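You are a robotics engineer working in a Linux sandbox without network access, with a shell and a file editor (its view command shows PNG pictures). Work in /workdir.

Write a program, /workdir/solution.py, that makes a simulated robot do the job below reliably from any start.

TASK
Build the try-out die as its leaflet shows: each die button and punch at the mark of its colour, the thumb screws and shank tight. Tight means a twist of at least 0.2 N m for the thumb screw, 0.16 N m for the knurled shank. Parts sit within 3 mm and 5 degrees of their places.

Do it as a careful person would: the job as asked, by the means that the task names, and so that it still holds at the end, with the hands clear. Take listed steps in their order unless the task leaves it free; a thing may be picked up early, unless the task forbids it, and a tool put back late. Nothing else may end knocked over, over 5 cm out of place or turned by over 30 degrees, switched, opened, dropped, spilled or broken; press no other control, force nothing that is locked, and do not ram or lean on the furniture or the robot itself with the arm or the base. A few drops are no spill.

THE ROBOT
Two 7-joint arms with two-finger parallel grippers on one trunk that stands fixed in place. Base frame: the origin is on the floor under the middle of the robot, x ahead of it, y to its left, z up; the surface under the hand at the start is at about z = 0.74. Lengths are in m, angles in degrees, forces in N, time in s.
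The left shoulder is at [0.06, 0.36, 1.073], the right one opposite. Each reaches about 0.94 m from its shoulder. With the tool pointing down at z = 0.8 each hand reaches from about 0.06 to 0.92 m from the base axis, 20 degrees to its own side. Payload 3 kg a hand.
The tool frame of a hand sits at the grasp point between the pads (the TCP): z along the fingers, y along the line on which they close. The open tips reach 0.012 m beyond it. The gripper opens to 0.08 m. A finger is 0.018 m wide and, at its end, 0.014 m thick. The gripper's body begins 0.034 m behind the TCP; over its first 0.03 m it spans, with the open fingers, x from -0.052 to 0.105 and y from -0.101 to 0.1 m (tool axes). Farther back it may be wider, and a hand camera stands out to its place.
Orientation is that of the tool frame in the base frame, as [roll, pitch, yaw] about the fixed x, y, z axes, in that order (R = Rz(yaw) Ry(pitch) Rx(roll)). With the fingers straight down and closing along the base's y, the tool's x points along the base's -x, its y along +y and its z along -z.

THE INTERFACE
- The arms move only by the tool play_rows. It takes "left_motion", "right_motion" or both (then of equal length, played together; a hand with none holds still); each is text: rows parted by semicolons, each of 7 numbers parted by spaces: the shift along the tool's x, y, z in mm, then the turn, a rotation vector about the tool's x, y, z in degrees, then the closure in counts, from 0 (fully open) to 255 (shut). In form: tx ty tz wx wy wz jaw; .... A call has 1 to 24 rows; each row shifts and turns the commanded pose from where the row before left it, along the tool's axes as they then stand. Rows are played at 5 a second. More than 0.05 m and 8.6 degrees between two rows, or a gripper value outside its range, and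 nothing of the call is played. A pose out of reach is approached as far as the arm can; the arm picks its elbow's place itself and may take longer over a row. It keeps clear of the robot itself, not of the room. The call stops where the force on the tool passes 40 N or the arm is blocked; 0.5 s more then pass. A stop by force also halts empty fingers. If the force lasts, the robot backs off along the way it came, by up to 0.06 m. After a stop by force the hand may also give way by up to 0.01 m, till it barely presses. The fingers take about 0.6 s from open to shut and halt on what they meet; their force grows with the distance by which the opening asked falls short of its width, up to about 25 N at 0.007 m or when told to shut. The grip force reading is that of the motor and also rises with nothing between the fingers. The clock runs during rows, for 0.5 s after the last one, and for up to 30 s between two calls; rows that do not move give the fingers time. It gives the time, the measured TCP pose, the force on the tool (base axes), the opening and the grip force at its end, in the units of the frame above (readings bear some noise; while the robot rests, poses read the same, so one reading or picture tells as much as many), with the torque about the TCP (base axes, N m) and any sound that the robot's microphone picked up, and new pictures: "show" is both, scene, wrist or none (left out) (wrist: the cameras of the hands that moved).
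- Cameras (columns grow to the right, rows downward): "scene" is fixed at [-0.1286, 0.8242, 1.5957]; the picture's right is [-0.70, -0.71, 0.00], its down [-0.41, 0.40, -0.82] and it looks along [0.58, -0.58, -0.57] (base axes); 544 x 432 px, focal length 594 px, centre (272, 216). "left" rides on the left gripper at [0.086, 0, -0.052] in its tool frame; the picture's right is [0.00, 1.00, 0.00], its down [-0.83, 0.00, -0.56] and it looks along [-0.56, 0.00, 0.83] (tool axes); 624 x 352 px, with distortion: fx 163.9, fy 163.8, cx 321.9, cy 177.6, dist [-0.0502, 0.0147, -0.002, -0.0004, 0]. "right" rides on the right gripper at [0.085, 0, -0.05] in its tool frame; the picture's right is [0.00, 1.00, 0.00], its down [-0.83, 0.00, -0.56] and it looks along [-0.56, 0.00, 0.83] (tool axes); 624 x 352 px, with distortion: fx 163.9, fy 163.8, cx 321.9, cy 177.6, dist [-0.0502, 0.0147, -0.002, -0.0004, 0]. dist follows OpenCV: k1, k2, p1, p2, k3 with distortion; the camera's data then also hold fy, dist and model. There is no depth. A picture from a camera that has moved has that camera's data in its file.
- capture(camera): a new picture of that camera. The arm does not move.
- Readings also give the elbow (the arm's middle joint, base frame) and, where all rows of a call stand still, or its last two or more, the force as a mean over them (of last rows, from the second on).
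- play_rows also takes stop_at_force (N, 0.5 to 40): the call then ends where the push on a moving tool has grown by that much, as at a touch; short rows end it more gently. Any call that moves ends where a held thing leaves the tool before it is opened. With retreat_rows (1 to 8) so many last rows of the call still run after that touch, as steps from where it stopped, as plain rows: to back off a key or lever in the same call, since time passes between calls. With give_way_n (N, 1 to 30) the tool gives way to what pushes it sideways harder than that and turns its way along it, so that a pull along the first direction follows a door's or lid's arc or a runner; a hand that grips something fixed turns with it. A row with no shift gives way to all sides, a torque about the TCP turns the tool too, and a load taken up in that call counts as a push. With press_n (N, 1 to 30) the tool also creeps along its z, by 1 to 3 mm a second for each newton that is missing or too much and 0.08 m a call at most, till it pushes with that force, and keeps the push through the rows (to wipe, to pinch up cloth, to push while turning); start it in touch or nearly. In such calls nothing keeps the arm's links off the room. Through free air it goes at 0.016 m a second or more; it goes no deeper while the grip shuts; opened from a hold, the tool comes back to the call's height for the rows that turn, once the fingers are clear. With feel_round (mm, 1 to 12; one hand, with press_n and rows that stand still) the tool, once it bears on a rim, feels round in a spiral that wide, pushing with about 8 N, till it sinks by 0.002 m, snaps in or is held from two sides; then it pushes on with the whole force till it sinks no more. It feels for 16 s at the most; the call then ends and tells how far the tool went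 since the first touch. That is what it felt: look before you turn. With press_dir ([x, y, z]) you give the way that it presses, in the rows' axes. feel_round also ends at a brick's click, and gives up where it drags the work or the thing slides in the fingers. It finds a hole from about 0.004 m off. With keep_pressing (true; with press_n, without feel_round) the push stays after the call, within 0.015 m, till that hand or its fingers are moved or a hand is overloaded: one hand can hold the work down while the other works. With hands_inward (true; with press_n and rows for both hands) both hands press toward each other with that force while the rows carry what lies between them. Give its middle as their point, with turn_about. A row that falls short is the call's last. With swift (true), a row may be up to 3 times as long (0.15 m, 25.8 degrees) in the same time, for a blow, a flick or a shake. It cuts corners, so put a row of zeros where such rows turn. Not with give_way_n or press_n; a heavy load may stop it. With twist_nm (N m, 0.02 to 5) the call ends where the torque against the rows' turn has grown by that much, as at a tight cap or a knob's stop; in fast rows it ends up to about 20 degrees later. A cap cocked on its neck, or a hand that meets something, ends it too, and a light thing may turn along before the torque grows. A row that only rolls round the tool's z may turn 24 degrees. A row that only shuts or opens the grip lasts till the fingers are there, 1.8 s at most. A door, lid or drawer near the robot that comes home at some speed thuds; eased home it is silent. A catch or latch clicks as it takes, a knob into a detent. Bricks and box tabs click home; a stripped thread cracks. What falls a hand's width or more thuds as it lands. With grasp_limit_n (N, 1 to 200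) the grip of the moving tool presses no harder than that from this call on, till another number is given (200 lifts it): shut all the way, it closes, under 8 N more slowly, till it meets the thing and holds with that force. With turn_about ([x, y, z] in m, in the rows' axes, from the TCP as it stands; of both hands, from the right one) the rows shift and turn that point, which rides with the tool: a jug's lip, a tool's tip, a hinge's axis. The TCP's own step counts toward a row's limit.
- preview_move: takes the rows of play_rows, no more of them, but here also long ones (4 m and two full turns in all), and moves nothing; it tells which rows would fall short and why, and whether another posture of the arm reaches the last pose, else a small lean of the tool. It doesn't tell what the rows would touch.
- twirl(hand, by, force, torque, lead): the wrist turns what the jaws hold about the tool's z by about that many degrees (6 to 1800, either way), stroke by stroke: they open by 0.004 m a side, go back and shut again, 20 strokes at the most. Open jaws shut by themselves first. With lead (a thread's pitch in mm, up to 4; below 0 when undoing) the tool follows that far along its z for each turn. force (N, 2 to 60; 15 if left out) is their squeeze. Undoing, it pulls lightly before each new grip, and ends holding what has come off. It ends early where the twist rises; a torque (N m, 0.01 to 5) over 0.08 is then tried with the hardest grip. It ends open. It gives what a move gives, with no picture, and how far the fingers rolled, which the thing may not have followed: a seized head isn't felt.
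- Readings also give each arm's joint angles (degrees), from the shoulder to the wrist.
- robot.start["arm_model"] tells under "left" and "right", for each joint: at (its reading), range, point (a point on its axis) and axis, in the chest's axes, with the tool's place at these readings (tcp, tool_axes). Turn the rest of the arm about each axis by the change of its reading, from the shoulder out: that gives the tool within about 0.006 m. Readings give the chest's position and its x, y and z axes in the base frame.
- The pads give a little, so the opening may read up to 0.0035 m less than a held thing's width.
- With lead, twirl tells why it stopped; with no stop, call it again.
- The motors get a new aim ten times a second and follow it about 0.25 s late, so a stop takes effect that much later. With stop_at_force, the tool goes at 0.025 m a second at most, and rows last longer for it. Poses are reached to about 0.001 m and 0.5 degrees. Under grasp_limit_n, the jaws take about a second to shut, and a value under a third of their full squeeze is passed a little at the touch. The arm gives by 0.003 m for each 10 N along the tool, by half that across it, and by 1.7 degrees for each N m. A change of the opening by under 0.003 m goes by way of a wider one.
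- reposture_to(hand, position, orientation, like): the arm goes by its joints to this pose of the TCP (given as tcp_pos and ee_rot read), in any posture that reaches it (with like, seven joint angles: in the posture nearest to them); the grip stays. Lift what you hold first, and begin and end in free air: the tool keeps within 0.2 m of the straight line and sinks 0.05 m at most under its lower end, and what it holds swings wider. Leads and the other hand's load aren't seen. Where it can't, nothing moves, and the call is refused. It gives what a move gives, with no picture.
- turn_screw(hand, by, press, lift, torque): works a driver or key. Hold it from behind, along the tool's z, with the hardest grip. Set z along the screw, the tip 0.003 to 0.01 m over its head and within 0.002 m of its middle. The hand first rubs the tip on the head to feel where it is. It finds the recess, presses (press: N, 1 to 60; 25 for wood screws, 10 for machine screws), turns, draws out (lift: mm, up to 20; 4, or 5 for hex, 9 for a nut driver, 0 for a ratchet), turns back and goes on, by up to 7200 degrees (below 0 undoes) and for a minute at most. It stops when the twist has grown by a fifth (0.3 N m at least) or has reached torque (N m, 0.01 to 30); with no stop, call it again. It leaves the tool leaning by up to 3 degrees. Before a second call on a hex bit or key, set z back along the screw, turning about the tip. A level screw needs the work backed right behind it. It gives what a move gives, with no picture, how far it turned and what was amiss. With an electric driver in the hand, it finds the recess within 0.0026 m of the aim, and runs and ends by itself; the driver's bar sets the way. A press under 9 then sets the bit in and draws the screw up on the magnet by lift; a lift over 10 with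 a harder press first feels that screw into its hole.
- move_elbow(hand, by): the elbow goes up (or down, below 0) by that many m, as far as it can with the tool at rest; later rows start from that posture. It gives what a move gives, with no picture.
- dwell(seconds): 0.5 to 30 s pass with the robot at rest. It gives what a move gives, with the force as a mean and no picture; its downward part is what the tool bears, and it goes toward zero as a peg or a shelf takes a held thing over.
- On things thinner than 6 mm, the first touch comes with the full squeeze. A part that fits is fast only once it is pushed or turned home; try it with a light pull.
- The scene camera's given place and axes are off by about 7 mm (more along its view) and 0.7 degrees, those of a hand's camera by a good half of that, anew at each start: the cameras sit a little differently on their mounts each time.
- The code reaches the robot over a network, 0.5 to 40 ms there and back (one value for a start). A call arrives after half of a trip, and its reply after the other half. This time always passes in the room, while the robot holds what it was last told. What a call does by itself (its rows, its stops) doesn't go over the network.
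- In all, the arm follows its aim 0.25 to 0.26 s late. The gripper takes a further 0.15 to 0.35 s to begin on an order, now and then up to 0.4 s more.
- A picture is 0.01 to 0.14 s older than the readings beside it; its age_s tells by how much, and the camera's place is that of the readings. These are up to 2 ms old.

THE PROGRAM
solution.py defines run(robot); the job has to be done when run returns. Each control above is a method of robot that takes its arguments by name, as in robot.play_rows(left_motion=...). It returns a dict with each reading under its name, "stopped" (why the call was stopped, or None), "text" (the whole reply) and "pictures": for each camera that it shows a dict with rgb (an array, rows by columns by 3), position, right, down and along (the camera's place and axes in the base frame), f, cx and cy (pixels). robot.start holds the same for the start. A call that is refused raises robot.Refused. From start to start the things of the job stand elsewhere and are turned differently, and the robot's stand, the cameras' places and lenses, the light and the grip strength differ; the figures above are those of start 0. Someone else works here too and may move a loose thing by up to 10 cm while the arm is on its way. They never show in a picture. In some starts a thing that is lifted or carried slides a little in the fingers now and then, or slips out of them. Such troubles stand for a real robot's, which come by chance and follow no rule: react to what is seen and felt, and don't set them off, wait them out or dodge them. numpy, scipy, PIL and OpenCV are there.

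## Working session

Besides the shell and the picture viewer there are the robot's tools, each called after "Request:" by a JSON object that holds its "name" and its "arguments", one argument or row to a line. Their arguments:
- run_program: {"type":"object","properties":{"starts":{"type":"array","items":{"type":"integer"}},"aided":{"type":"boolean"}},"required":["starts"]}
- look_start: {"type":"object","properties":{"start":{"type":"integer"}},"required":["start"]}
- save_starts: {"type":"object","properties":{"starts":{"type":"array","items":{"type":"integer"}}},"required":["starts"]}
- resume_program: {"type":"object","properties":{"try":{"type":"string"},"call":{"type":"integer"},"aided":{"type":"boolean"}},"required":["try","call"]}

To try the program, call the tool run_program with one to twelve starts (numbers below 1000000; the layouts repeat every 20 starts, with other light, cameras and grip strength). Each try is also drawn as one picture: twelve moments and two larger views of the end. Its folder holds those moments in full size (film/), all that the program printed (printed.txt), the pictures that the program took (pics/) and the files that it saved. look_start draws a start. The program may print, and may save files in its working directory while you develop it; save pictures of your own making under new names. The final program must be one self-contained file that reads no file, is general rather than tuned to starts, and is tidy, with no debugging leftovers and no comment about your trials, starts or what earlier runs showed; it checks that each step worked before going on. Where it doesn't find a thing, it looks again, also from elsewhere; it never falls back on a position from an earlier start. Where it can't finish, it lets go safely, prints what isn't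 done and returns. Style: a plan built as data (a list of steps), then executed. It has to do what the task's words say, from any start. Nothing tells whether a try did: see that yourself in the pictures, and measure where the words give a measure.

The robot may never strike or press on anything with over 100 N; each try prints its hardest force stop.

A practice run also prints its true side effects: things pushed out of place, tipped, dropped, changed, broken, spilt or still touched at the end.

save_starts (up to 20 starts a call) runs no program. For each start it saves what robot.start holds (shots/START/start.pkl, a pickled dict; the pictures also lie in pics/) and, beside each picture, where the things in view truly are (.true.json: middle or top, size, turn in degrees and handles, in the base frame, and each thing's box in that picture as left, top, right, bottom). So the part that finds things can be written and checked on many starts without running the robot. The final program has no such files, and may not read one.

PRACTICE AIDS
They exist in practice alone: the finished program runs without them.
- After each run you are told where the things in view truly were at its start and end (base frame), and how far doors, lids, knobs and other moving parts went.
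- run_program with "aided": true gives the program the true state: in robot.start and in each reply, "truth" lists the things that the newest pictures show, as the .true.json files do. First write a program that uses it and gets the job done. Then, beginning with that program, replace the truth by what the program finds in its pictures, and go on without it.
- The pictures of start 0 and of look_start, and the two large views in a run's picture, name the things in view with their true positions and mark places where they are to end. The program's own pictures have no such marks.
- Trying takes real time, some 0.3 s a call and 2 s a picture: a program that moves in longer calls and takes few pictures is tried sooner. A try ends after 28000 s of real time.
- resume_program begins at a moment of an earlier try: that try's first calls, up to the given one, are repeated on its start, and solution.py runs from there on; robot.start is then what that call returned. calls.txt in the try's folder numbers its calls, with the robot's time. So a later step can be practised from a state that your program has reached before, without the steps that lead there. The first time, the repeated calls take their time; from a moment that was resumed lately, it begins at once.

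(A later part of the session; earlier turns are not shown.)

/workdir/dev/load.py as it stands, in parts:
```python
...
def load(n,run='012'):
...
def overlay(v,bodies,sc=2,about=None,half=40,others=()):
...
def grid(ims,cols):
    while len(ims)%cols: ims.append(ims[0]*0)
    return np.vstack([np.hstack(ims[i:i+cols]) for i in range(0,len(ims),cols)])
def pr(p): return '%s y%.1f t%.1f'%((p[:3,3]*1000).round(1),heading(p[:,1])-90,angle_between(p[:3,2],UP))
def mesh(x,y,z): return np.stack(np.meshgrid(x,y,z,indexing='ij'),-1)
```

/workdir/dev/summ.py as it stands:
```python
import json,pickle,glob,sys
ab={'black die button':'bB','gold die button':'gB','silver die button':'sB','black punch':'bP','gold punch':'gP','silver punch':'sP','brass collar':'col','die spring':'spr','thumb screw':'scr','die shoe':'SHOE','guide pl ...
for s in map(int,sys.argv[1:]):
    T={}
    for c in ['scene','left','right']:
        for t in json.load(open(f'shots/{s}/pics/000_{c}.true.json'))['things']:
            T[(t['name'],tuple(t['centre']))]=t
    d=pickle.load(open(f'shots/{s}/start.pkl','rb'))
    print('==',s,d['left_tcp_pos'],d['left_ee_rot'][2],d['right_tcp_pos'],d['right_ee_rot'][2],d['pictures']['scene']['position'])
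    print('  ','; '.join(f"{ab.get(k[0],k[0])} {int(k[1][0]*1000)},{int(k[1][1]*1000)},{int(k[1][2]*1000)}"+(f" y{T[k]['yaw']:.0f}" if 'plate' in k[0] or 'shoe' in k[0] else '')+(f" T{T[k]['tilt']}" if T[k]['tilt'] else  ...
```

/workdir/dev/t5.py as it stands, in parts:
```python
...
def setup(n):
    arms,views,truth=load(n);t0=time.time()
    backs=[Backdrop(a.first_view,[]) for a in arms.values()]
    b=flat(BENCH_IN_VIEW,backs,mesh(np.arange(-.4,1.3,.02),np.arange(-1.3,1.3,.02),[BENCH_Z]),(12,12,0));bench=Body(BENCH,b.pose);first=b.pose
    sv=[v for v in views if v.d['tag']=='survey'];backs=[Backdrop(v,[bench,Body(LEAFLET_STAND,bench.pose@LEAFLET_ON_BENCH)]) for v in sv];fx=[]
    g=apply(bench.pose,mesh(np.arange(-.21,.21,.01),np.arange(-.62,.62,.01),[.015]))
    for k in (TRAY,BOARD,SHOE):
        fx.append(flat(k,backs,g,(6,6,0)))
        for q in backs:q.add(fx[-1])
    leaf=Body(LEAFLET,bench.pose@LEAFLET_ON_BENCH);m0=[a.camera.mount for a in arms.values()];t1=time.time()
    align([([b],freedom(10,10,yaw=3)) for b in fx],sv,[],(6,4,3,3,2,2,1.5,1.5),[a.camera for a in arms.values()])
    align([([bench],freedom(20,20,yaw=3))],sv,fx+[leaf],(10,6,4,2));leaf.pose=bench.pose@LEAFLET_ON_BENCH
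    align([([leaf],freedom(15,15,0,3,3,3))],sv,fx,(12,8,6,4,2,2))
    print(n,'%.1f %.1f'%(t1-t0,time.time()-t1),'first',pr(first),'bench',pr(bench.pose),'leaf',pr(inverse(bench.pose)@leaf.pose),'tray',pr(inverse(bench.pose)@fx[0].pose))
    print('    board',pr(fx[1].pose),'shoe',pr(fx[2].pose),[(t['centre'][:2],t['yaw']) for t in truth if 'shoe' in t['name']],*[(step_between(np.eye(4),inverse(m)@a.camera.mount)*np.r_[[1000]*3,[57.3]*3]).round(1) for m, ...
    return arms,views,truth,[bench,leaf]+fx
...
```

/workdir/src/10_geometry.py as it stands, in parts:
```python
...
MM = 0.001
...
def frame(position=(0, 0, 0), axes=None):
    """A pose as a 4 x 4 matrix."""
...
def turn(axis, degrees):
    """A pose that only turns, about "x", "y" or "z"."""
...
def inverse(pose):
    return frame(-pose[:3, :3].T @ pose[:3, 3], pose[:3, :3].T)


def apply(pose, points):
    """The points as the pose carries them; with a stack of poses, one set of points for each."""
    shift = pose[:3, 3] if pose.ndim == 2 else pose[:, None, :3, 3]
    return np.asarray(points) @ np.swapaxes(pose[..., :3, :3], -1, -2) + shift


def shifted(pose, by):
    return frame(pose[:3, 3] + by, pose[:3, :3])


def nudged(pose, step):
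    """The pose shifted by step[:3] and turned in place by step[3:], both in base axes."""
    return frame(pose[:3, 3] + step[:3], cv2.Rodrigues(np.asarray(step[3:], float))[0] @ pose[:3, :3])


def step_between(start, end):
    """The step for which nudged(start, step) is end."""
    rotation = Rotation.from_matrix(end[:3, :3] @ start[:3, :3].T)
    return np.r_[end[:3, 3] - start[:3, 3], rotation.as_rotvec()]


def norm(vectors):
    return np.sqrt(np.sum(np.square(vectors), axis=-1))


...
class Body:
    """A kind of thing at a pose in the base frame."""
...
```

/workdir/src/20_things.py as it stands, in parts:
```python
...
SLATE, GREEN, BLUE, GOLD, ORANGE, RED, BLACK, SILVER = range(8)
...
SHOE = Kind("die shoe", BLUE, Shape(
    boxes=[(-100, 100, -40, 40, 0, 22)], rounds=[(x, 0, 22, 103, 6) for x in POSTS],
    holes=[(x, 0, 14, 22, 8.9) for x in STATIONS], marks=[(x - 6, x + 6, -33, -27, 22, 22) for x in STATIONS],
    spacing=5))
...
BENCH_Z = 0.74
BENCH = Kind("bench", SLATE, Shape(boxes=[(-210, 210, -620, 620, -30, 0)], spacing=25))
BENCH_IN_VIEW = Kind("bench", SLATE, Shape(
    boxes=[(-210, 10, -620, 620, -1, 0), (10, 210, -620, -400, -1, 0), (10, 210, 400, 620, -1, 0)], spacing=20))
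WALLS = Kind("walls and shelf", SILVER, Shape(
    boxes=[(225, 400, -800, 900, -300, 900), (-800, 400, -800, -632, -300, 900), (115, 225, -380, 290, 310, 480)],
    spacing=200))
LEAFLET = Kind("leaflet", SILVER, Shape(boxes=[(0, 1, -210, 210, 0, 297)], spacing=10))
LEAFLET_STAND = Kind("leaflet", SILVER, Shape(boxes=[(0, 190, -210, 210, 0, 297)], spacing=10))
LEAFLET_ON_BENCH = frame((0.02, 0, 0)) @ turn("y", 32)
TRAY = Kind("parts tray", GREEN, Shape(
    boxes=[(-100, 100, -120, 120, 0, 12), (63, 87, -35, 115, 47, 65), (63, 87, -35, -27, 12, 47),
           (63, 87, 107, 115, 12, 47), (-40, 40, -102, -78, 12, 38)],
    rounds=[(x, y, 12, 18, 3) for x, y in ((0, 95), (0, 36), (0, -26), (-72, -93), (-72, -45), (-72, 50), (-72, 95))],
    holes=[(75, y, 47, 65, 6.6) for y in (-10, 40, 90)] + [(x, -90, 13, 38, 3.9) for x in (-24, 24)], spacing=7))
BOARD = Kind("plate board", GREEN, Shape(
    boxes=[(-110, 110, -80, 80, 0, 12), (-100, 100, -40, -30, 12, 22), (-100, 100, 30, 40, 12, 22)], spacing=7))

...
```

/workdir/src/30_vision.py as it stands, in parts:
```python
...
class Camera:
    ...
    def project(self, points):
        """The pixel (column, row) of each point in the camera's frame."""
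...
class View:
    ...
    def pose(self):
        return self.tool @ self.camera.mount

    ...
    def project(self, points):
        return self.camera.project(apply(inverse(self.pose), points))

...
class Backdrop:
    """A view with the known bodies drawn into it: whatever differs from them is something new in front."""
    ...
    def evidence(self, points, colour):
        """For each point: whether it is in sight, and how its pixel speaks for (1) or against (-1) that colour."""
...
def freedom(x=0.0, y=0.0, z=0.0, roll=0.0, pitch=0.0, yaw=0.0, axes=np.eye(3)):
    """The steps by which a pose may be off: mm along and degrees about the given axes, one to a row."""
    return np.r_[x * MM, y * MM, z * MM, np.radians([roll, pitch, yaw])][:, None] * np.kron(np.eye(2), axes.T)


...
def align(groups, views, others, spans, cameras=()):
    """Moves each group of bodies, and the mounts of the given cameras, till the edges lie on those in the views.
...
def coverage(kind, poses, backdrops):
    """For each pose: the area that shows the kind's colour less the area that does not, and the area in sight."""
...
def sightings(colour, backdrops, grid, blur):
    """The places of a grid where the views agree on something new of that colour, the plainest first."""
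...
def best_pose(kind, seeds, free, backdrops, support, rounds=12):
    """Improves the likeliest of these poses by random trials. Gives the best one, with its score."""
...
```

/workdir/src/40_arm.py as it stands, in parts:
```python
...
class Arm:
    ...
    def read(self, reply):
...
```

View /workdir/start0/pics/000_scene.png

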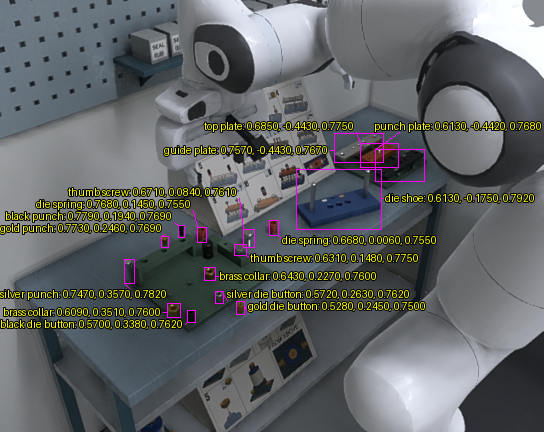

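```bash
cd /workdir && python dev/t5.py 0 && python dev/summ.py 0 1 && cat shots/0/pics/*scene.true.json | head -c 1500
```

```text
0 4.5 0.7 first [ 718.  -105.2  740. ] y0.3 t0.0 bench [ 721.6 -109.2  740. ] y0.4 t0.0 leaf [19.5  4.3 -0. ] y-0.5 t29.4 tray [-61.4 350.9  -0. ] y-0.5 t0.0
    board [ 673.  -448.9  740. ] y-269.8 t0.0 shoe [ 616.2 -176.1  740. ] y-110.9 t0.0 [([0.613, -0.175], 69.0)] [ 1.1  1.4  0.1 -0.2 -0.1 -0.4] [ 2.1  0.3 -2.5 -0.1 -0.3 -0.2]
== 0 [0.5002, 0.3057, 1.1201] -180.0 [0.5886, -0.1913, 1.1008] 180.0 [-0.1286  0.8242  1.5957]
   bB 570,338,762; bP 779,194,769; col 609,351,760; col 643,227,760; SHOE 613,-175,792 y69; spr 668,6,755; spr 768,145,755; gB 528,245,750; gP 773,246,769; GP 757,-443,767 y-90; PP 613,-442,768 y-90; sB 572,263,762; sP 747,357,782 T2; scr 631,148,775; scr 671,84,761; TP 685,-443,775 y-90
== 1 [0.5309, 0.3128, 1.1044] 180.0 [0.5545, -0.139, 1.05] -180.0 [ 0.2603 -0.0687  1.8786]
   bB 557,329,762; bP 730,228,783; col 540,156,748; col 766,181,752 T90; SHOE 625,-126,792 y-136; spr 673,71,755; spr 782,363,755; gB 583,243,762; gP 778,251,769; GP 720,-440,767 y-85; PP 576,-453,768 y-85; sB 542,259,750; sP 771,300,769; scr 624,52,761; scr 696,183,773; TP 824,-413,753 y98
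{"time_s": 0.0, "things": [{"name": "die shoe", "centre": [0.613, -0.175, 0.792], "size": [0.2, 0.08, 0.104], "yaw": 69.0, "tilt": 0, "foot_top_z": [0.74, 0.844], "box": [296, 169, 381, 229]}, {"name": "gold die button", "centre": [0.528, 0.245, 0.75], "size": [0.016, 0.016, 0.02], "yaw": -138.0, "tilt": 0, "foot_top_z": [0.74, 0.76], "box": [236, 301, 244, 314]}, {"name": "gold punch", "centre": [0.773, 0.246, 0.769], "size": [0.015, 0.015, 0.059], "yaw": -100.0, "tilt": 0, "foot_top_z": [0.74, 0.799], "box": [161, 236, 168, 247]}, {"name": "black die button", "centre": [0.57, 0.338, 0.762], "size": [0.016, 0.016, 0.02], "yaw": -105.0, "tilt": 0, "foot_top_z": [0.752, 0.772], "box": [187, 310, 195, 322]}, {"name": "black punch", "centre": [0.779, 0.194, 0.769], "size": [0.015, 0.015, 0.059], "yaw": -143.0, "tilt": 0, "foot_top_z": [0.74, 0.799], "box": [178, 225, 184, 237]}, {"name": "silver die button", "centre": [0.572, 0.263, 0.762], "size": [0.016, 0.016, 0.02], "yaw": -90.0, "tilt": 0, "foot_top_z": [0.752, 0.772], "box": [215, 291, 223, 303]}, {"name": "silver punch", "centre": [0.747, 0.357, 0.782], "size": [0.015, 0.015, 0.059], "yaw": -30.0, "tilt": 2, "foot_top_z": [0.752, 0.811], "box": [124, 259, 134, 283]}, {"name": "brass collar", "centre": [0.643, 0.227, 0.76], "size": [0.024, 0.024, 0.016], "yaw": -167.0, "tilt": 0, "foot_top_z": [0.752, 0.768], "box": [204, 267, 215, 280]}, {"name": "die spring", "centre": [0.668, 0.006, 0.755], "size": [0.022, 0.022, 0.03],
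```

View /workdir/view/a.png

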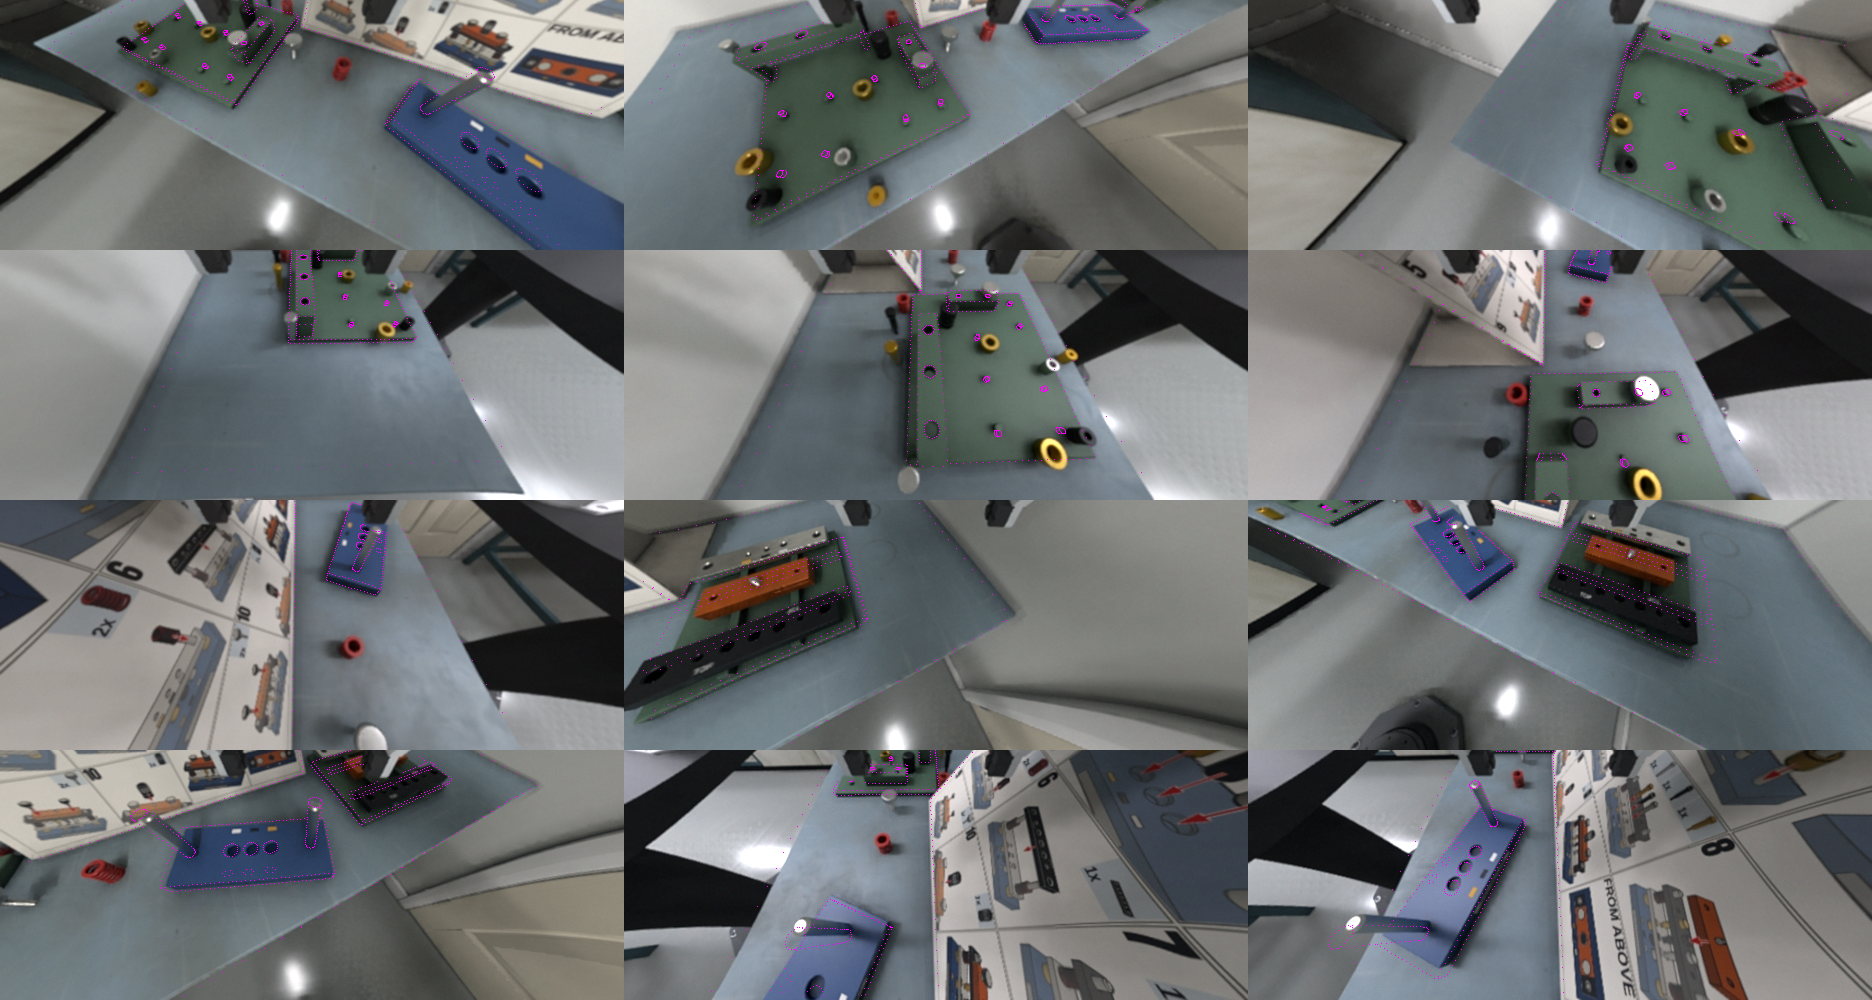

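```bash
cd /workdir && cat > dev/t6.py <<'EOF'
exec(open('dev/load.py').read())
arms,views,truth=load(0)
for a,s in zip(arms.values(),((-2.6,2.27,5.12,-.32,-.16,-.29),(1.85,-.55,-12.48,-.47,-.11,-.58))):
    a.camera.mount=a.camera.mount@nudged(np.eye(4),np.array(s)/np.r_[[1000]*3,[57.3]*3])
print([t for t in truth if 'board' in t['name'] or 'tray' in t['name'] or 'leaf' in t['name']])
def ortho(v,x0,x1,y0,y1,z,res):
    g=mesh(np.arange(x1,x0,-res),np.arange(y1,y0,-res),[z])[:,:,0]
    im=cv2.remap(np.clip(v.rgb[...,::-1]*1.6,0,255).astype('uint8'),v.project(g).astype('float32'),None,cv2.INTER_CUBIC)
    return im
sel=[v for v in views if v.d['arm']=='right']
print([(i,v.d['tag'],v.eye.round(2)) for i,v in enumerate(sel)])
ims=[]
for v in [v for v in sel if v.eye[1]<-.3][:8]:
    im=ortho(v,.685-.15,.685+.15,-.443-.12,-.443+.12,.752,.0005)
    for k in range(0,600,40): cv2.line(im,(0,k+20),(8,k+20),(0,255,255)); cv2.line(im,(k,0),(k,8),(0,255,255))
    ims.append(im)
cv2.imwrite('view/a.png',grid(ims,4))
EOF
python dev/t6.py
```

```text
[]
[(0, 'survey', array([ 0.5 , -0.59,  0.96])), (1, 'survey', array([ 0.5 , -0.4 ,  0.96])), (2, 'survey', array([ 0.5 , -0.19,  0.96])), (3, 'survey', array([ 0.73, -0.11,  0.98])), (4, 'survey', array([ 0.73, -0.25,  0.98])), (5, 'survey', array([ 0.72, -0.4 ,  0.98])), (6, 'survey', array([ 0.72, -0.54,  0.98])), (7, 'guide plate', array([ 0.66, -0.41,  0.91])), (8, 'guide plate', array([ 0.66, -0.44,  0.91])), (9, 'top plate', array([ 0.65, -0.41,  0.91])), (10, 'top plate', array([ 0.59, -0.44,  0.91])), (11, 'punch plate', array([ 0.58, -0.41,  0.91])), (12, 'punch plate', array([ 0.52, -0.44,  0.91])), (13, 'die shoe', array([ 0.58, -0.14,  0.93])), (14, 'die shoe', array([ 0.52, -0.17,  0.93]))]
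```

View /workdir/view/a.png

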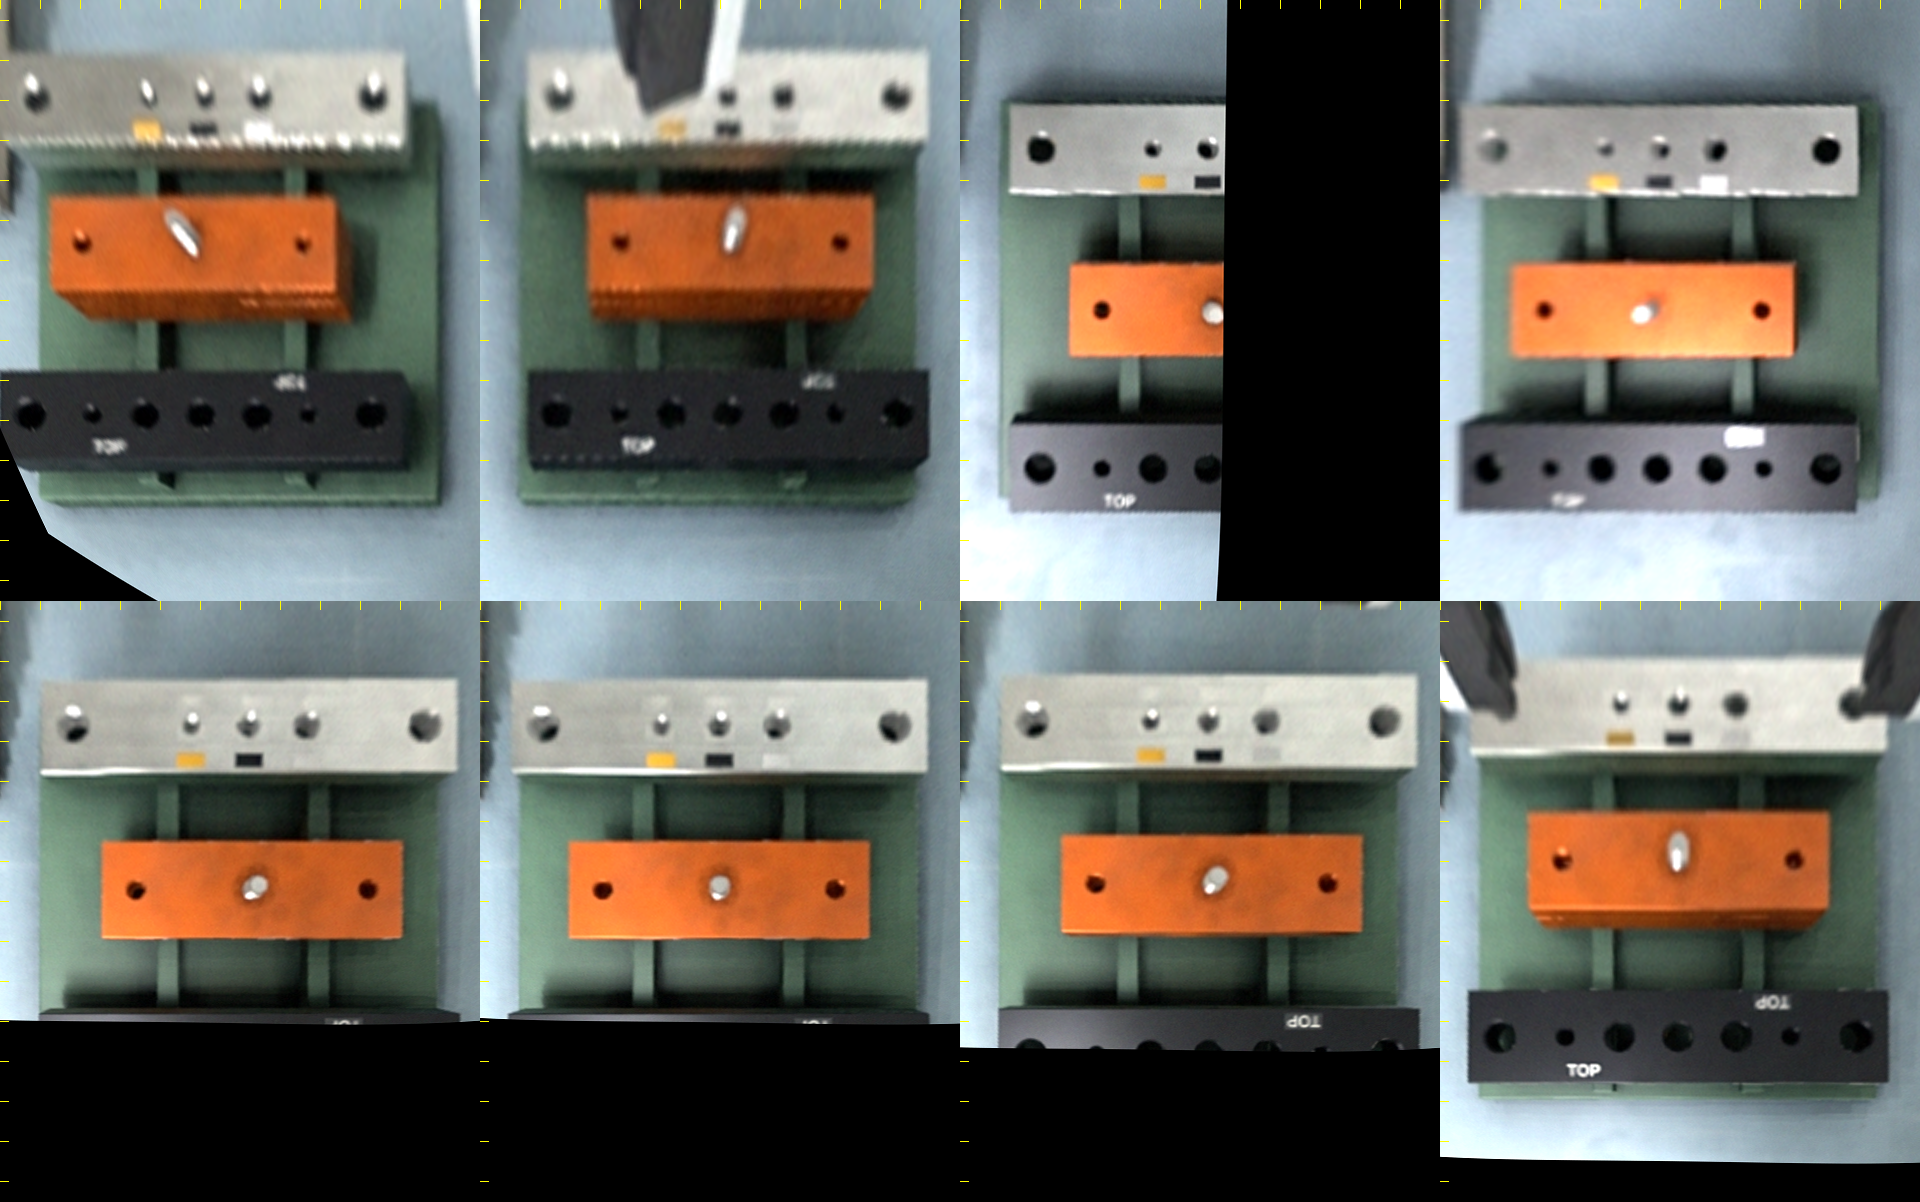

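```bash
cd /workdir && python - <<'EOF'
s=open('src/20_things.py').read()
s=s.replace("boxes=[(-110, 110, -80, 80, 0, 12), (-100, 100, -40, -30, 12, 22), (-100, 100, 30, 40, 12, 22)]","boxes=[(-100, 100, -100, 100, 0, 12), (-95, 95, -40, -30, 12, 22), (-95, 95, 30, 40, 12, 22)]")
open('src/20_things.py','w').write(s)
s=open('dev/t6.py').read()
s=s[:s.index('sel=')]+'''
sv=[v for v in views if v.d['tag']=='survey']
ims=[]
for v,(y0,y1) in ((sv[2],(.3,.7)),(sv[3],(.3,.7)),(sv[4],(.3,.7)),(sv[7],(-.9,-.5)),(sv[8],(-.9,-.5)),(sv[13],(-.9,-.5))):
    im=ortho(v,.45,1.0,y0,y1,.74,.001)
    for k in range(0,600,50): cv2.line(im,(0,k),(12,k),(0,255,255)); cv2.line(im,(k,0),(k,12),(0,255,255))
    ims.append(im)
cv2.imwrite('view/a.png',grid(ims,3))
'''
open('dev/t6.py','w').write(s)
EOF
python dev/t6.py
```

```text
[]
```

View /workdir/view/a.png

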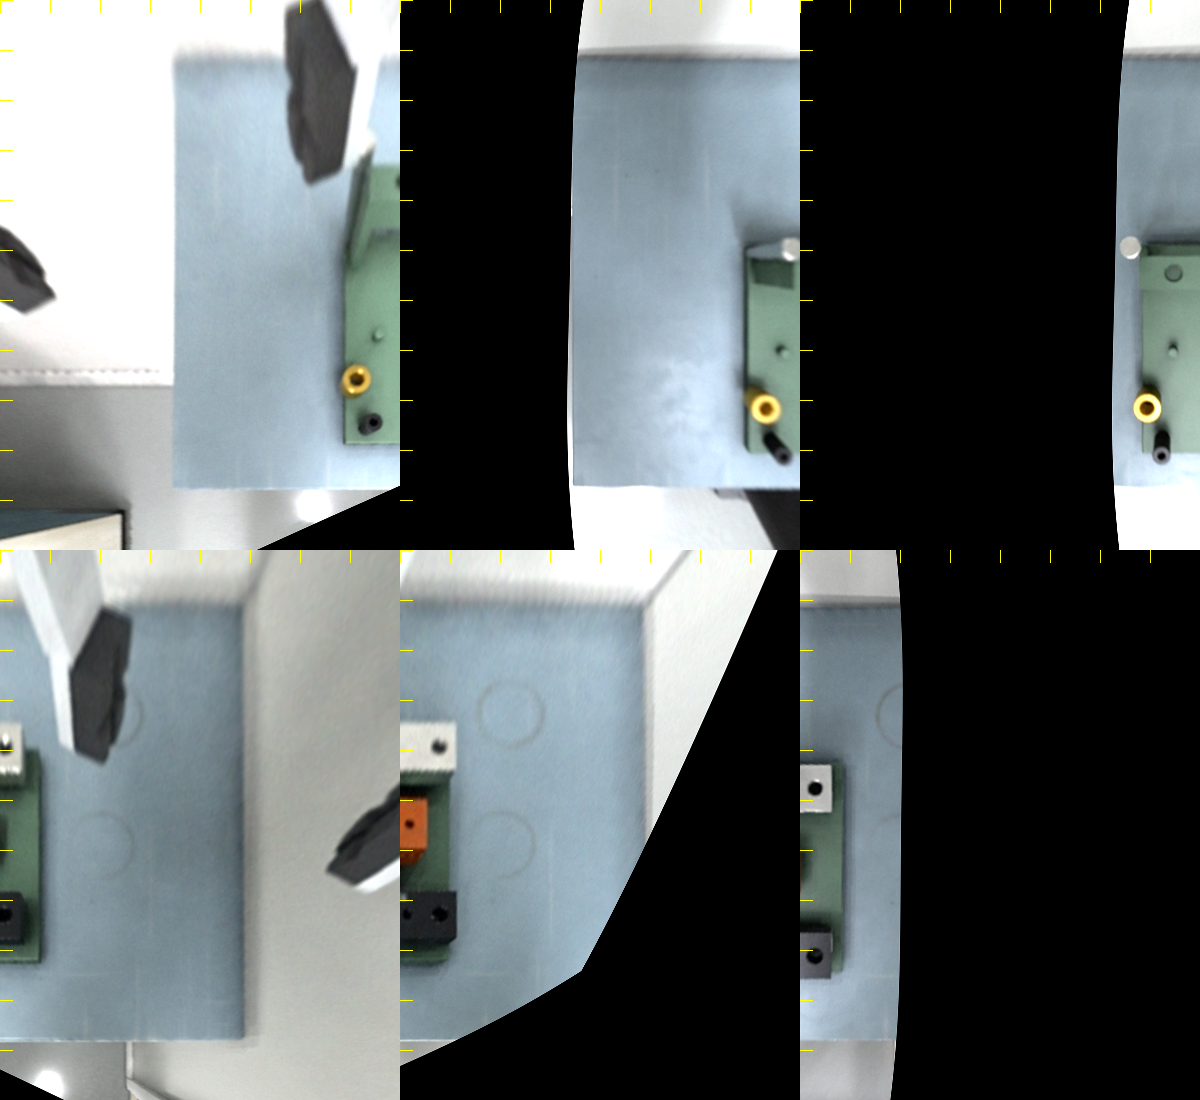

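```bash
cd /workdir && python - <<'EOF'
s=open('src/20_things.py').read()
s=s.replace("(-210, 210, -620, 620, -30, 0)","(-216, 216, -636, 636, -30, 0)")
s=s.replace("[(-210, 10, -620, 620, -1, 0), (10, 210, -620, -400, -1, 0), (10, 210, 400, 620, -1, 0)]","[(-216, 10, -636, 636, -1, 0), (10, 216, -636, -400, -1, 0), (10, 216, 400, 636, -1, 0)]")
s=s.replace("[(225, 400, -800, 900, -300, 900), (-800, 400, -800, -632, -300, 900), (115, 225, -380, 290, 310, 480)]","[(219, 400, -800, 900, -300, 900), (-800, 400, -800, -639, -300, 900), (110, 219, -380, 290, 310, 480)]")
s=s.replace("frame((0.02, 0, 0)) @ turn(\"y\", 32)","frame((0.014, 0, 0)) @ turn(\"y\", 30)")
open('src/20_things.py','w').write(s)
EOF
cat > dev/t5.py <<'EOF'
exec(open('dev/load.py').read())
def flat(kind,backs,g,blur,n=2):
    seeds=np.array([frame((*p[:2],BENCH_Z))@turn('z',a) for p in sightings(kind.colour,backs,g,blur)[:n] for a in range(0,360,10)])
    r=kind.shape.reach/MM/8
    return Body(kind,best_pose(kind,seeds,freedom(r,r,yaw=6),backs,[],20)[0])
def setup(n):
    arms,views,truth=load(n);t0=time.time()
    backs=[Backdrop(a.first_view,[]) for a in arms.values()]
    b=flat(BENCH_IN_VIEW,backs,mesh(np.arange(-.4,1.3,.02),np.arange(-1.3,1.3,.02),[BENCH_Z]),(12,12,0));bench=Body(BENCH,b.pose);first=b.pose
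    sv=[v for v in views if v.d['tag']=='survey'];backs=[Backdrop(v,[bench,Body(LEAFLET_STAND,bench.pose@LEAFLET_ON_BENCH)]) for v in sv];fx=[]
    g=apply(bench.pose,mesh(np.arange(-.21,.21,.01),np.arange(-.62,.62,.01),[.015]))
    for k in (TRAY,BOARD,SHOE):
        fx.append(flat(k,backs,g,(6,6,0)))
        for q in backs:q.add(fx[-1])
    fx[1].pose=max((fx[1].pose@turn('z',a) for a in (0,90,180,270)),key=lambda p:p[:,0]@bench.pose[:,0])
    fx[2].pose=max((fx[2].pose@turn('z',a) for a in (0,180)),key=lambda p:sum(np.maximum(q.evidence(apply(p,mesh(np.arange(-35,-14,2),np.arange(-38,-21,2),[23])*MM),GOLD)[1],0).sum() for q in backs))
    leaf=Body(LEAFLET,bench.pose@LEAFLET_ON_BENCH);m0=[a.camera.mount for a in arms.values()];t1=time.time()
    def cal(): return [(step_between(np.eye(4),inverse(m)@a.camera.mount)*np.r_[[1000]*3,[57.3]*3]).round(1) for m,a in zip(m0,arms.values())]
    for k,sp in enumerate(((8,8,6,6),(4,4,4,4),(3,3,2,2),(2,1.5,1.5,1.5))):
        align([([b],freedom(10,10,yaw=3)) for b in fx],sv,[],sp,[a.camera for a in arms.values()])
        if V: print('  ',*cal())
    align([([bench],freedom(20,20,yaw=3))],sv,fx+[leaf],(16,10,6,4,2));leaf.pose=bench.pose@LEAFLET_ON_BENCH
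    align([([leaf],freedom(15,15,0,3,3,3))],sv,fx,(12,8,6,4,2,2))
    print(n,'%.1f %.1f'%(t1-t0,time.time()-t1),'first',pr(first),'bench',pr(bench.pose),'leaf',pr(inverse(bench.pose)@leaf.pose),'tray',pr(inverse(bench.pose)@fx[0].pose))
    print('    board',pr(inverse(bench.pose)@fx[1].pose),'shoe',pr(fx[2].pose),[(t['centre'][:2],t['yaw']) for t in truth if 'shoe' in t['name']],*cal(),flush=True)
    return arms,views,truth,[bench,leaf]+fx
V=len(sys.argv)<4
if __name__=='__main__':
  for n in map(int,sys.argv[1:]):
    arms,views,truth,B=setup(n);sv=[v for v in views if v.d['tag']=='survey']
    pickle.dump(([a.camera.mount for a in arms.values()],[b.pose for b in B]),open(f'view/cal{n}.pkl','wb'))
  cv2.imwrite('view/a.png',grid([overlay(v,B,1) for v in sv[:12]],3))
EOF
python dev/t5.py 0 1
```

```text
   [-0.6  3.3  1.1 -0.1 -0.1 -0.4] [ 2.5 -1.5 -5.  -0.6 -0.2 -0.4]
   [-2.2  3.9  2.4 -0.1 -0.  -0.3] [ 2.8 -3.  -8.5 -0.9 -0.3 -0.5]
   [-2.6  3.7  2.8 -0.1 -0.  -0.3] [  1.9  -2.  -11.   -0.7  -0.2  -0.5]
   [-2.6  3.6  3.  -0.2 -0.1 -0.3] [  1.5  -1.1 -12.1  -0.5  -0.2  -0.5]
0 4.8 1.2 first [724.3 -96.2 740. ] y-0.4 t0.0 bench [ 726.3 -106.7  740. ] y0.0 t0.0 leaf [12.4  0.1 -0. ] y0.0 t28.4 tray [-71.6 344.9   0. ] y0.0 t0.0
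    board [ -40.8 -335.4    0. ] y-0.1 t0.0 shoe [ 613.  -175.2  740. ] y69.0 t0.0 [([0.613, -0.175], 69.0)] [-2.6  3.6  3.  -0.2 -0.1 -0.3] [  1.5  -1.1 -12.1  -0.5  -0.2  -0.5]
   [ 1.6  5.1 -5.3 -0.2  0.1 -0.1] [-0.3  4.1  4.8  0.4  0.1  0.1]
   [ 0.9  5.5 -6.4 -0.3  0.2  0.1] [ 0.9  3.6  6.3  0.2 -0.1  0.1]
   [ 0.9  5.5 -6.3 -0.3  0.2  0. ] [ 1.   3.5  6.5  0.2 -0.1  0.1]
   [ 0.9  5.4 -6.3 -0.3  0.2  0. ] [ 1.1  3.4  6.5  0.2 -0.1  0. ]
1 4.7 1.3 first [ 716.3 -117.4  740. ] y0.3 t0.0 bench [ 726.3 -107.8  740. ] y0.1 t0.0 leaf [12.9  1.2 -0. ] y-0.1 t28.2 tray [-71.  346.1  -0. ] y-0.0 t0.0
    board [ -78.1 -338.5    0. ] y5.3 t0.0 shoe [ 624.9 -126.   740. ] y-135.6 t0.0 [([0.625, -0.126], -136.0)] [ 0.9  5.4 -6.3 -0.3  0.2  0. ] [ 1.1  3.4  6.5  0.2 -0.1  0. ]
```

```bash
cd /workdir && sed -i 's/((8,8,6,6),(4,4,4,4),(3,3,2,2),(2,1.5,1.5,1.5))/(np.geomspace(8,1.5,30),)/' dev/t5.py && sed -i 's/frame((0.014, 0, 0)) @ turn("y", 30)/frame((0.0125, 0, 0)) @ turn("y", 28)/' src/20_things.py && (python dev/t5.py 0 1 2 3 4 5 > /tmp/a.txt & python dev/t5.py 6 7 8 9 10 11 > /tmp/b.txt; wait; cat /tmp/a.txt /tmp/b.txt | sed 's/ t0.0//g; s/  */ /g; s/740. //g')
```

```text
0 8.3 2.3 first [724.3 -96.2 ] y-0.4 bench [ 726.2 -106.7 ] y-0.0 leaf [12.7 0.2 0. ] y0.1 t28.3 tray [-71.7 345.1 -0. ] y0.0
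 board [ -41.4 -335.5 0. ] y-0.1 shoe [ 613.1 -175.3 ] y69.2 [([0.613, -0.175], 69.0)] [-2.6 3.4 3. -0.2 -0.1 -0.3] [ 1.3 -0.8 -12.4 -0.4 -0.2 -0.5]
1 8.2 2.4 first [ 716.3 -117.4 ] y0.3 bench [ 726.2 -107.8 ] y0.1 leaf [13. 1.7 -0. ] y-0.1 t28.1 tray [-71. 346.1 -0. ] y0.0
 board [ -78.1 -338.5 -0. ] y5.1 shoe [ 625. -126.1 ] y-135.7 [([0.625, -0.126], -136.0)] [ 1.3 5.5 -6.4 -0.3 0.1 0. ] [ 0.9 3.4 6.4 0.2 -0.1 0. ]
2 5.8 2.4 first [ 724.5 -194.2 ] y-0.3 bench [ 726.6 -206.7 ] y0.0 leaf [12. -0.1 -0. ] y-0.0 t28.5 tray [-77.2 354.3 -0. ] y-2.0
 board [ -34.3 -328.8 0. ] y-0.9 shoe [ 657.9 -280.8 ] y-100.6 [([0.658, -0.281], -101.0)] [ 0.6 3.5 -8.2 0. 0.2 0.1] [ 2.3 3.9 1.5 0. -0.1 -0.5]
3 4.8 1.8 first [ 399.4 -624.7 ] y-44.6 bench [ 402.4 -625.3 ] y-45.0 leaf [12. 1.9 0. ] y-0.1 t28.3 tray [-71.7 345.7 0. ] y-1.5
 board [ -56.5 -338.6 0. ] y-7.8 shoe [ 275.6 -597.9 ] y52.9 [([0.276, -0.598], 54.0)] [0. 0. 0. 0. 0. 0.] [ 6.5 -2.9 -0.2 -0.2 -0. -0.2]
4 5.6 2.3 first [ 722.6 -113.6 ] y0.3 bench [ 726.4 -107.8 ] y0.0 leaf [16. -1. 0.] y-1.1 t28.2 tray [-71.2 345.7 -0. ] y-0.0
 board [ -71.7 -330.2 -0. ] y0.1 shoe [ 601. -171.8 ] y-269.0 [([0.601, -0.172], 91.0)] [-5.3 4.5 -5.3 -0.1 -0.1 0.4] [-1. -0.3 -5.2 0.1 0.2 0.4]
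5 5.6 2.4 first [ 713.7 -110.6 ] y0.1 bench [ 726.6 -108. ] y-0.0 leaf [11.8 0.6 -0. ] y0.1 t28.5 tray [-71.5 345.8 -0. ] y-0.1
 board [ -70.4 -330.5 -0. ] y3.0 shoe [ 600.6 -159.9 ] y-83.8 [([0.601, -0.16], -84.0)] [ 2. 6.7 -7.6 -0.2 0.1 0.3] [ 1.3 0. 7.8 0. -0. 0.3]
6 8.4 2.3 first [ 720.8 -111.7 ] y-0.1 bench [ 726.1 -107.8 ] y0.0 leaf [12.4 0.6 0. ] y0.1 t28.4 tray [-71.2 346.1 -0. ] y-0.0
 board [ -55.2 -327.1 -0. ] y0.4 shoe [ 625.8 -163.7 ] y-243.1 [([0.626, -0.164], 116.0)] [-0.8 0.1 0.3 -0. 0.7 0.1] [-1.9 -1.5 -5.9 -0.2 0.3 -0.1]
7 8.2 2.2 first [ 719. -106.4 ] y0.8 bench [ 726. -106.4 ] y0.0 leaf [13.1 -0.6 -0. ] y-0.1 t28.3 tray [-70.6 344.5 -0. ] y-0.2
 board [ -80.6 -333. -0. ] y-2.7 shoe [ 614.1 -179.4 ] y-61.6 [([0.614, -0.179], -61.0)] [ -2. 4.2 -10.7 -0.4 0.6 -0.1] [ 0.8 -1.2 5.5 0. 0.2 0.3]
8 5.4 2.2 first [ 716.4 -151.6 ] y0.1 bench [ 726.6 -157.6 ] y0.0 leaf [12.1 1.2 0. ] y0.0 t28.5 tray [-71.5 345.8 -0. ] y0.0
 board [ -86.9 -338.9 -0. ] y-4.1 shoe [ 642.4 -244.5 ] y-253.1 [([0.642, -0.245], 106.0)] [ 1.9 3.4 -2.2 0.4 -0.1 -0.3] [ 1.3 1. -2.8 -0.2 0.1 -0.2]
9 5.6 2.3 first [715.8 -55. ] y0.1 bench [726. -57.9 ] y0.0 leaf [13. 1.8 0. ] y-0.1 t28.2 tray [-71.1 346.6 -0. ] y-0.2
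 board [ -50.8 -333. -0. ] y0.4 shoe [577.7 -95.8 ] y-104.6 [([0.578, -0.096], -104.0)] [-0.8 6.2 5.2 0.3 -0.3 0.2] [ 6.5 4.5 -4. -0.4 -0. -0.4]
10 5.4 2.3 first [ 714.7 -214.1 ] y-0.2 bench [ 726.3 -208.1 ] y0.0 leaf [12.6 0.6 0. ] y0.1 t28.3 tray [-71.1 345.8 0. ] y-0.1
 board [ -41.7 -336.8 -0. ] y-4.4 shoe [ 622.5 -214.4 ] y-234.8 [([0.623, -0.214], 125.0)] [ 2.5 4. -7.2 -0.1 0.5 0.1] [-1.8 2.8 2.7 -0.4 0.5 -0.3]
11 5.6 2.4 first [ 721.2 -203. ] y0.1 bench [ 726.3 -207.3 ] y0.1 leaf [12.7 0.6 0. ] y-0.1 t28.3 tray [-71.2 345.6 -0. ] y-0.0
 board [ -72. -330.3 -0. ] y-0.1 shoe [ 621.1 -163.4 ] y-44.8 [([0.621, -0.164], -44.0)] [-0.9 5.7 -1.4 0.1 0.2 -0.6] [-1.7 2.3 -8.1 -0. 0.3 -0. ]
```

```bash
cd /workdir && cat > dev/t7.py <<'EOF'
exec(open('dev/load.py').read())
PARTS=[TOP_PLATE,PUNCH_PLATE,GUIDE_PLATE,SPRING,SPRING,COLLAR,COLLAR,*BUTTONS,*PUNCHES,SHANK,SCREW,SCREW]
def setup(n):
    arms,views,truth=load(n);m,P=pickle.load(open(f'view/cal{n}.pkl','rb'))
    for a,k in zip(arms.values(),m): a.camera.mount=k
    B=[Body(k,p) for k,p in zip((BENCH,LEAFLET_STAND,TRAY,BOARD,SHOE),P)]
    return arms,views,truth,B
def resting_poses(kind, place):
    shape=kind.shape
    if kind.is_round:
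        ways=[np.eye(4),turn('x',180)]+[turn('z',a)@turn('y',t) for a in range(0,360,30) for t in (45,90)]
    else: ways=[turn('z',a) for a in range(0,180,10)]
    poses=[]
    for way in ways:
        low=apply(way,shape.hull)[:,2].min()
        for anchor in (shape.middle,(0,0,shape.high[2]-3*MM)):
            pose=shifted(way,place-apply(way,anchor))
            poses+=[pose]+[frame((*pose[:2,3],BENCH_Z+h*MM-low),way[:3,:3]) for h in ((0,13) if kind.is_round else (0,22))]
    return np.array(poses)
def nearest(backs,place,count=5):
    ok=[b for b in backs if b.evidence(place[None],RED)[0][0]]
    return sorted(ok or backs,key=lambda b:norm(b.eye-place))[:count]
def detect(views,known,kinds,grid):
    backs=[Backdrop(v,known) for v in views];found=[]
    for (rnd,colour),group in itertools.groupby(sorted(kinds,key=lambda k:(k.is_round,k.colour)),lambda k:(k.is_round,k.colour)):
        group=list(group);offers=[]
        places=sightings(colour,backs,grid,(1,1,1) if rnd else (6,6,1))[:3*len(group)+1 if rnd else 2]
        for place in places:
            near=nearest(backs,place)
            for kind in set(group):
                free=freedom(5,5,4,15,15,15) if rnd else freedom(15,15,4,1,1,6)
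                pose,score=best_pose(kind,resting_poses(kind,place),free,near,known+[b for b in found if not b.kind.is_round])
                offers.append((Body(kind,pose),near,score-coverage(kind,pose[None],near)[0][0]))
        while group:
            rated=[(coverage(b.kind,b.pose[None],near)[0][0]+pen,i) for i,(b,near,pen) in enumerate(offers) if b.kind in group]
            if not rated or max(rated)[0]<0: break
            b,near,_=offers[max(rated)[1]];b.score=max(rated)[0];b.whole=coverage(b.kind,b.pose[None],near)[1][0]
            group.remove(b.kind);found.append(b)
            for q in backs: q.add(b)
    return found
def report(n,found,truth,tol=3):
    out=[];used=set()
    for t in truth:
        if 'shoe' in t['name']: continue
        c=[b for b in found if b.kind.name==t['name']]
        b=min(c,key=lambda b:norm(b.middle-t['centre'])) if c else None
        if b is None or norm(b.middle-t['centre'])>.03: out.append(f"MISS {t['name']} {t['centre']} T{t['tilt']}");continue
        used.add(id(b));e=(b.middle-t['centre'])/MM;dt=abs(b.tilt-t['tilt'])
        if b.kind.ends_alike: dt=min(dt,abs(180-b.tilt-t['tilt']))
        if norm(e)>tol or dt>20: out.append(f"{t['name']} e{e.round(0)} T{b.tilt:.0f}/{t['tilt']} q{b.score/b.whole:.2f}")
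    for b in found:
        if id(b) not in used: out.append(f"extra {b.kind.name} {(b.middle/MM).round()} T{b.tilt:.0f} q{b.score/b.whole:.2f}")
    print(n,'minq %.2f'%min(b.score/b.whole for b in found),'\n   '.join(out),flush=True)
if __name__=='__main__':
  for n in map(int,sys.argv[2:]):
    arms,views,truth,B=setup(n);t0=time.time()
    sv=[v for v in views if v.d['tag']=='survey' or sys.argv[1]=='all']
    g=apply(B[0].pose,mesh(np.arange(-.216,.21,.004),np.arange(-.63,.63,.004),np.arange(.006,.08,.006)))
    f=detect(sv,B,PARTS,g);print('%.0fs'%(time.time()-t0),end=' ');report(n,f,truth,4)
    pickle.dump([(PARTS.index(b.kind),b.pose) for b in f],open(f'view/det{n}.pkl','wb'))
EOF
export OMP_NUM_THREADS=1; python dev/t7.py sv 0 1 2 > /tmp/a.txt & python dev/t7.py sv 3 4 5 > /tmp/b.txt; wait; cat /tmp/a.txt /tmp/b.txt
```

```text
19s 0 minq 0.43 MISS black die button [0.57, 0.338, 0.762] T0
   MISS black punch [0.779, 0.194, 0.769] T0
   MISS silver die button [0.572, 0.263, 0.762] T0
   MISS silver punch [0.747, 0.357, 0.782] T2
   die spring e[ 2. -1.  2.] T46/0 q0.79
   punch plate e[ 5. -6. -9.] T1/0 q0.46
   extra knurled shank [496. 327. 760.] T3 q0.92
   extra black punch [503. 344. 769.] T9 q1.00
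   extra black die button [696. 179. 781.] T110 q0.53
   extra silver punch [519. -85. 749.] T80 q0.43
   extra silver die button [748. 356. 805.] T87 q0.50
18s 1 minq 0.28 MISS black die button [0.557, 0.329, 0.762] T0
   MISS black punch [0.73, 0.228, 0.783] T0
   MISS silver die button [0.542, 0.259, 0.75] T0
   silver punch e[ 5. -3.  0.] T11/0 q0.88
   die spring e[ 3. -1. -1.] T113/0 q0.74
   brass collar e[1. 0. 4.] T79/0 q0.76
   die spring e[ 2. -1. -4.] T84/0 q0.75
   MISS knurled shank [0.655, 0.208, 0.772] T0
   extra black punch [764. 265. 747.] T81 q0.61
   extra black die button [768. 347. 750.] T84 q0.41
   extra knurled shank [ 945. -319.  721.] T17 q0.28
   extra silver die button [519. -93. 746.] T99 q0.67
19s 2 minq 0.28 MISS black die button [0.578, 0.264, 0.762] T0
   MISS black punch [0.806, 0.093, 0.769] T0
   MISS silver die button [0.613, 0.199, 0.762] T0
   guide plate e[ 3.  1. -5.] T2/0 q0.96
   extra black punch [675. 107. 769.] T8 q0.52
   extra black die button [ 928. -428.  748.] T86 q0.55
   extra knurled shank [ 777. -612.  748.] T89 q0.33
   extra silver die button [ 532. -187.  747.] T92 q0.28
18s 3 minq 0.27 MISS black die button [0.66, -0.181, 0.75] T0
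   MISS black punch [0.605, -0.437, 0.781] T0
   MISS silver die button [0.536, -0.223, 0.75] T0
   silver punch e[ 5. -1.  1.] T12/0 q0.87
   die spring e[-1.  1. -3.] T100/0 q0.55
   die spring e[-2. -1.  3.] T142/0 q0.90
   punch plate e[ 4. -2. -9.] T0/0 q0.55
   thumb screw e[-4. -6.  2.] T24/0 q0.67
   extra black punch [ 721. -358.  760.] T67 q0.98
   extra knurled shank [ 223. -870.  754.] T93 q0.46
   extra black die button [ 397. -931.  740.] T61 q0.52
   extra silver die button [ 574. -490.  751.] T70 q0.27
18s 4 minq 0.31 MISS gold die button [0.528, 0.191, 0.75] T0
   MISS gold punch [0.782, 0.278, 0.769] T0
   MISS black die button [0.544, 0.334, 0.75] T0
   MISS black punch [0.77, 0.235, 0.769] T0
   MISS silver die button [0.611, 0.288, 0.762] T0
   punch plate e[ 2. -3. -9.] T1/0 q0.45
   MISS knurled shank [0.655, 0.208, 0.772] T0
   extra gold punch [527. 190. 725.] T5 q0.88
   extra gold die button [793. 268. 754.] T45 q0.34
   extra black punch [654. 206. 769.] T9 q0.31
   extra black die button [ 926. -329.  750.] T102 q0.34
   extra silver die button [509. -92. 750.] T44 q0.73
19s 5 minq 0.40 MISS black die button [0.533, 0.362, 0.75] T0
   MISS black punch [0.786, 0.209, 0.769] T0
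   silver die button e[-3.  1.  1.] T82/0 q0.45
   MISS silver punch [0.715, 0.365, 0.77] T9
   punch plate e[ 4. -1. -9.] T1/0 q0.60
   thumb screw e[  5. -14.  11.] T159/94 q0.77
   extra knurled shank [516. 553. 820.] T106 q0.55
   extra black punch [ 756. -492.  761.] T94 q0.68
   extra black die button [ 754. -396.  763.] T74 q0.40
   extra silver punch [740.  65. 762.] T92 q0.61
```

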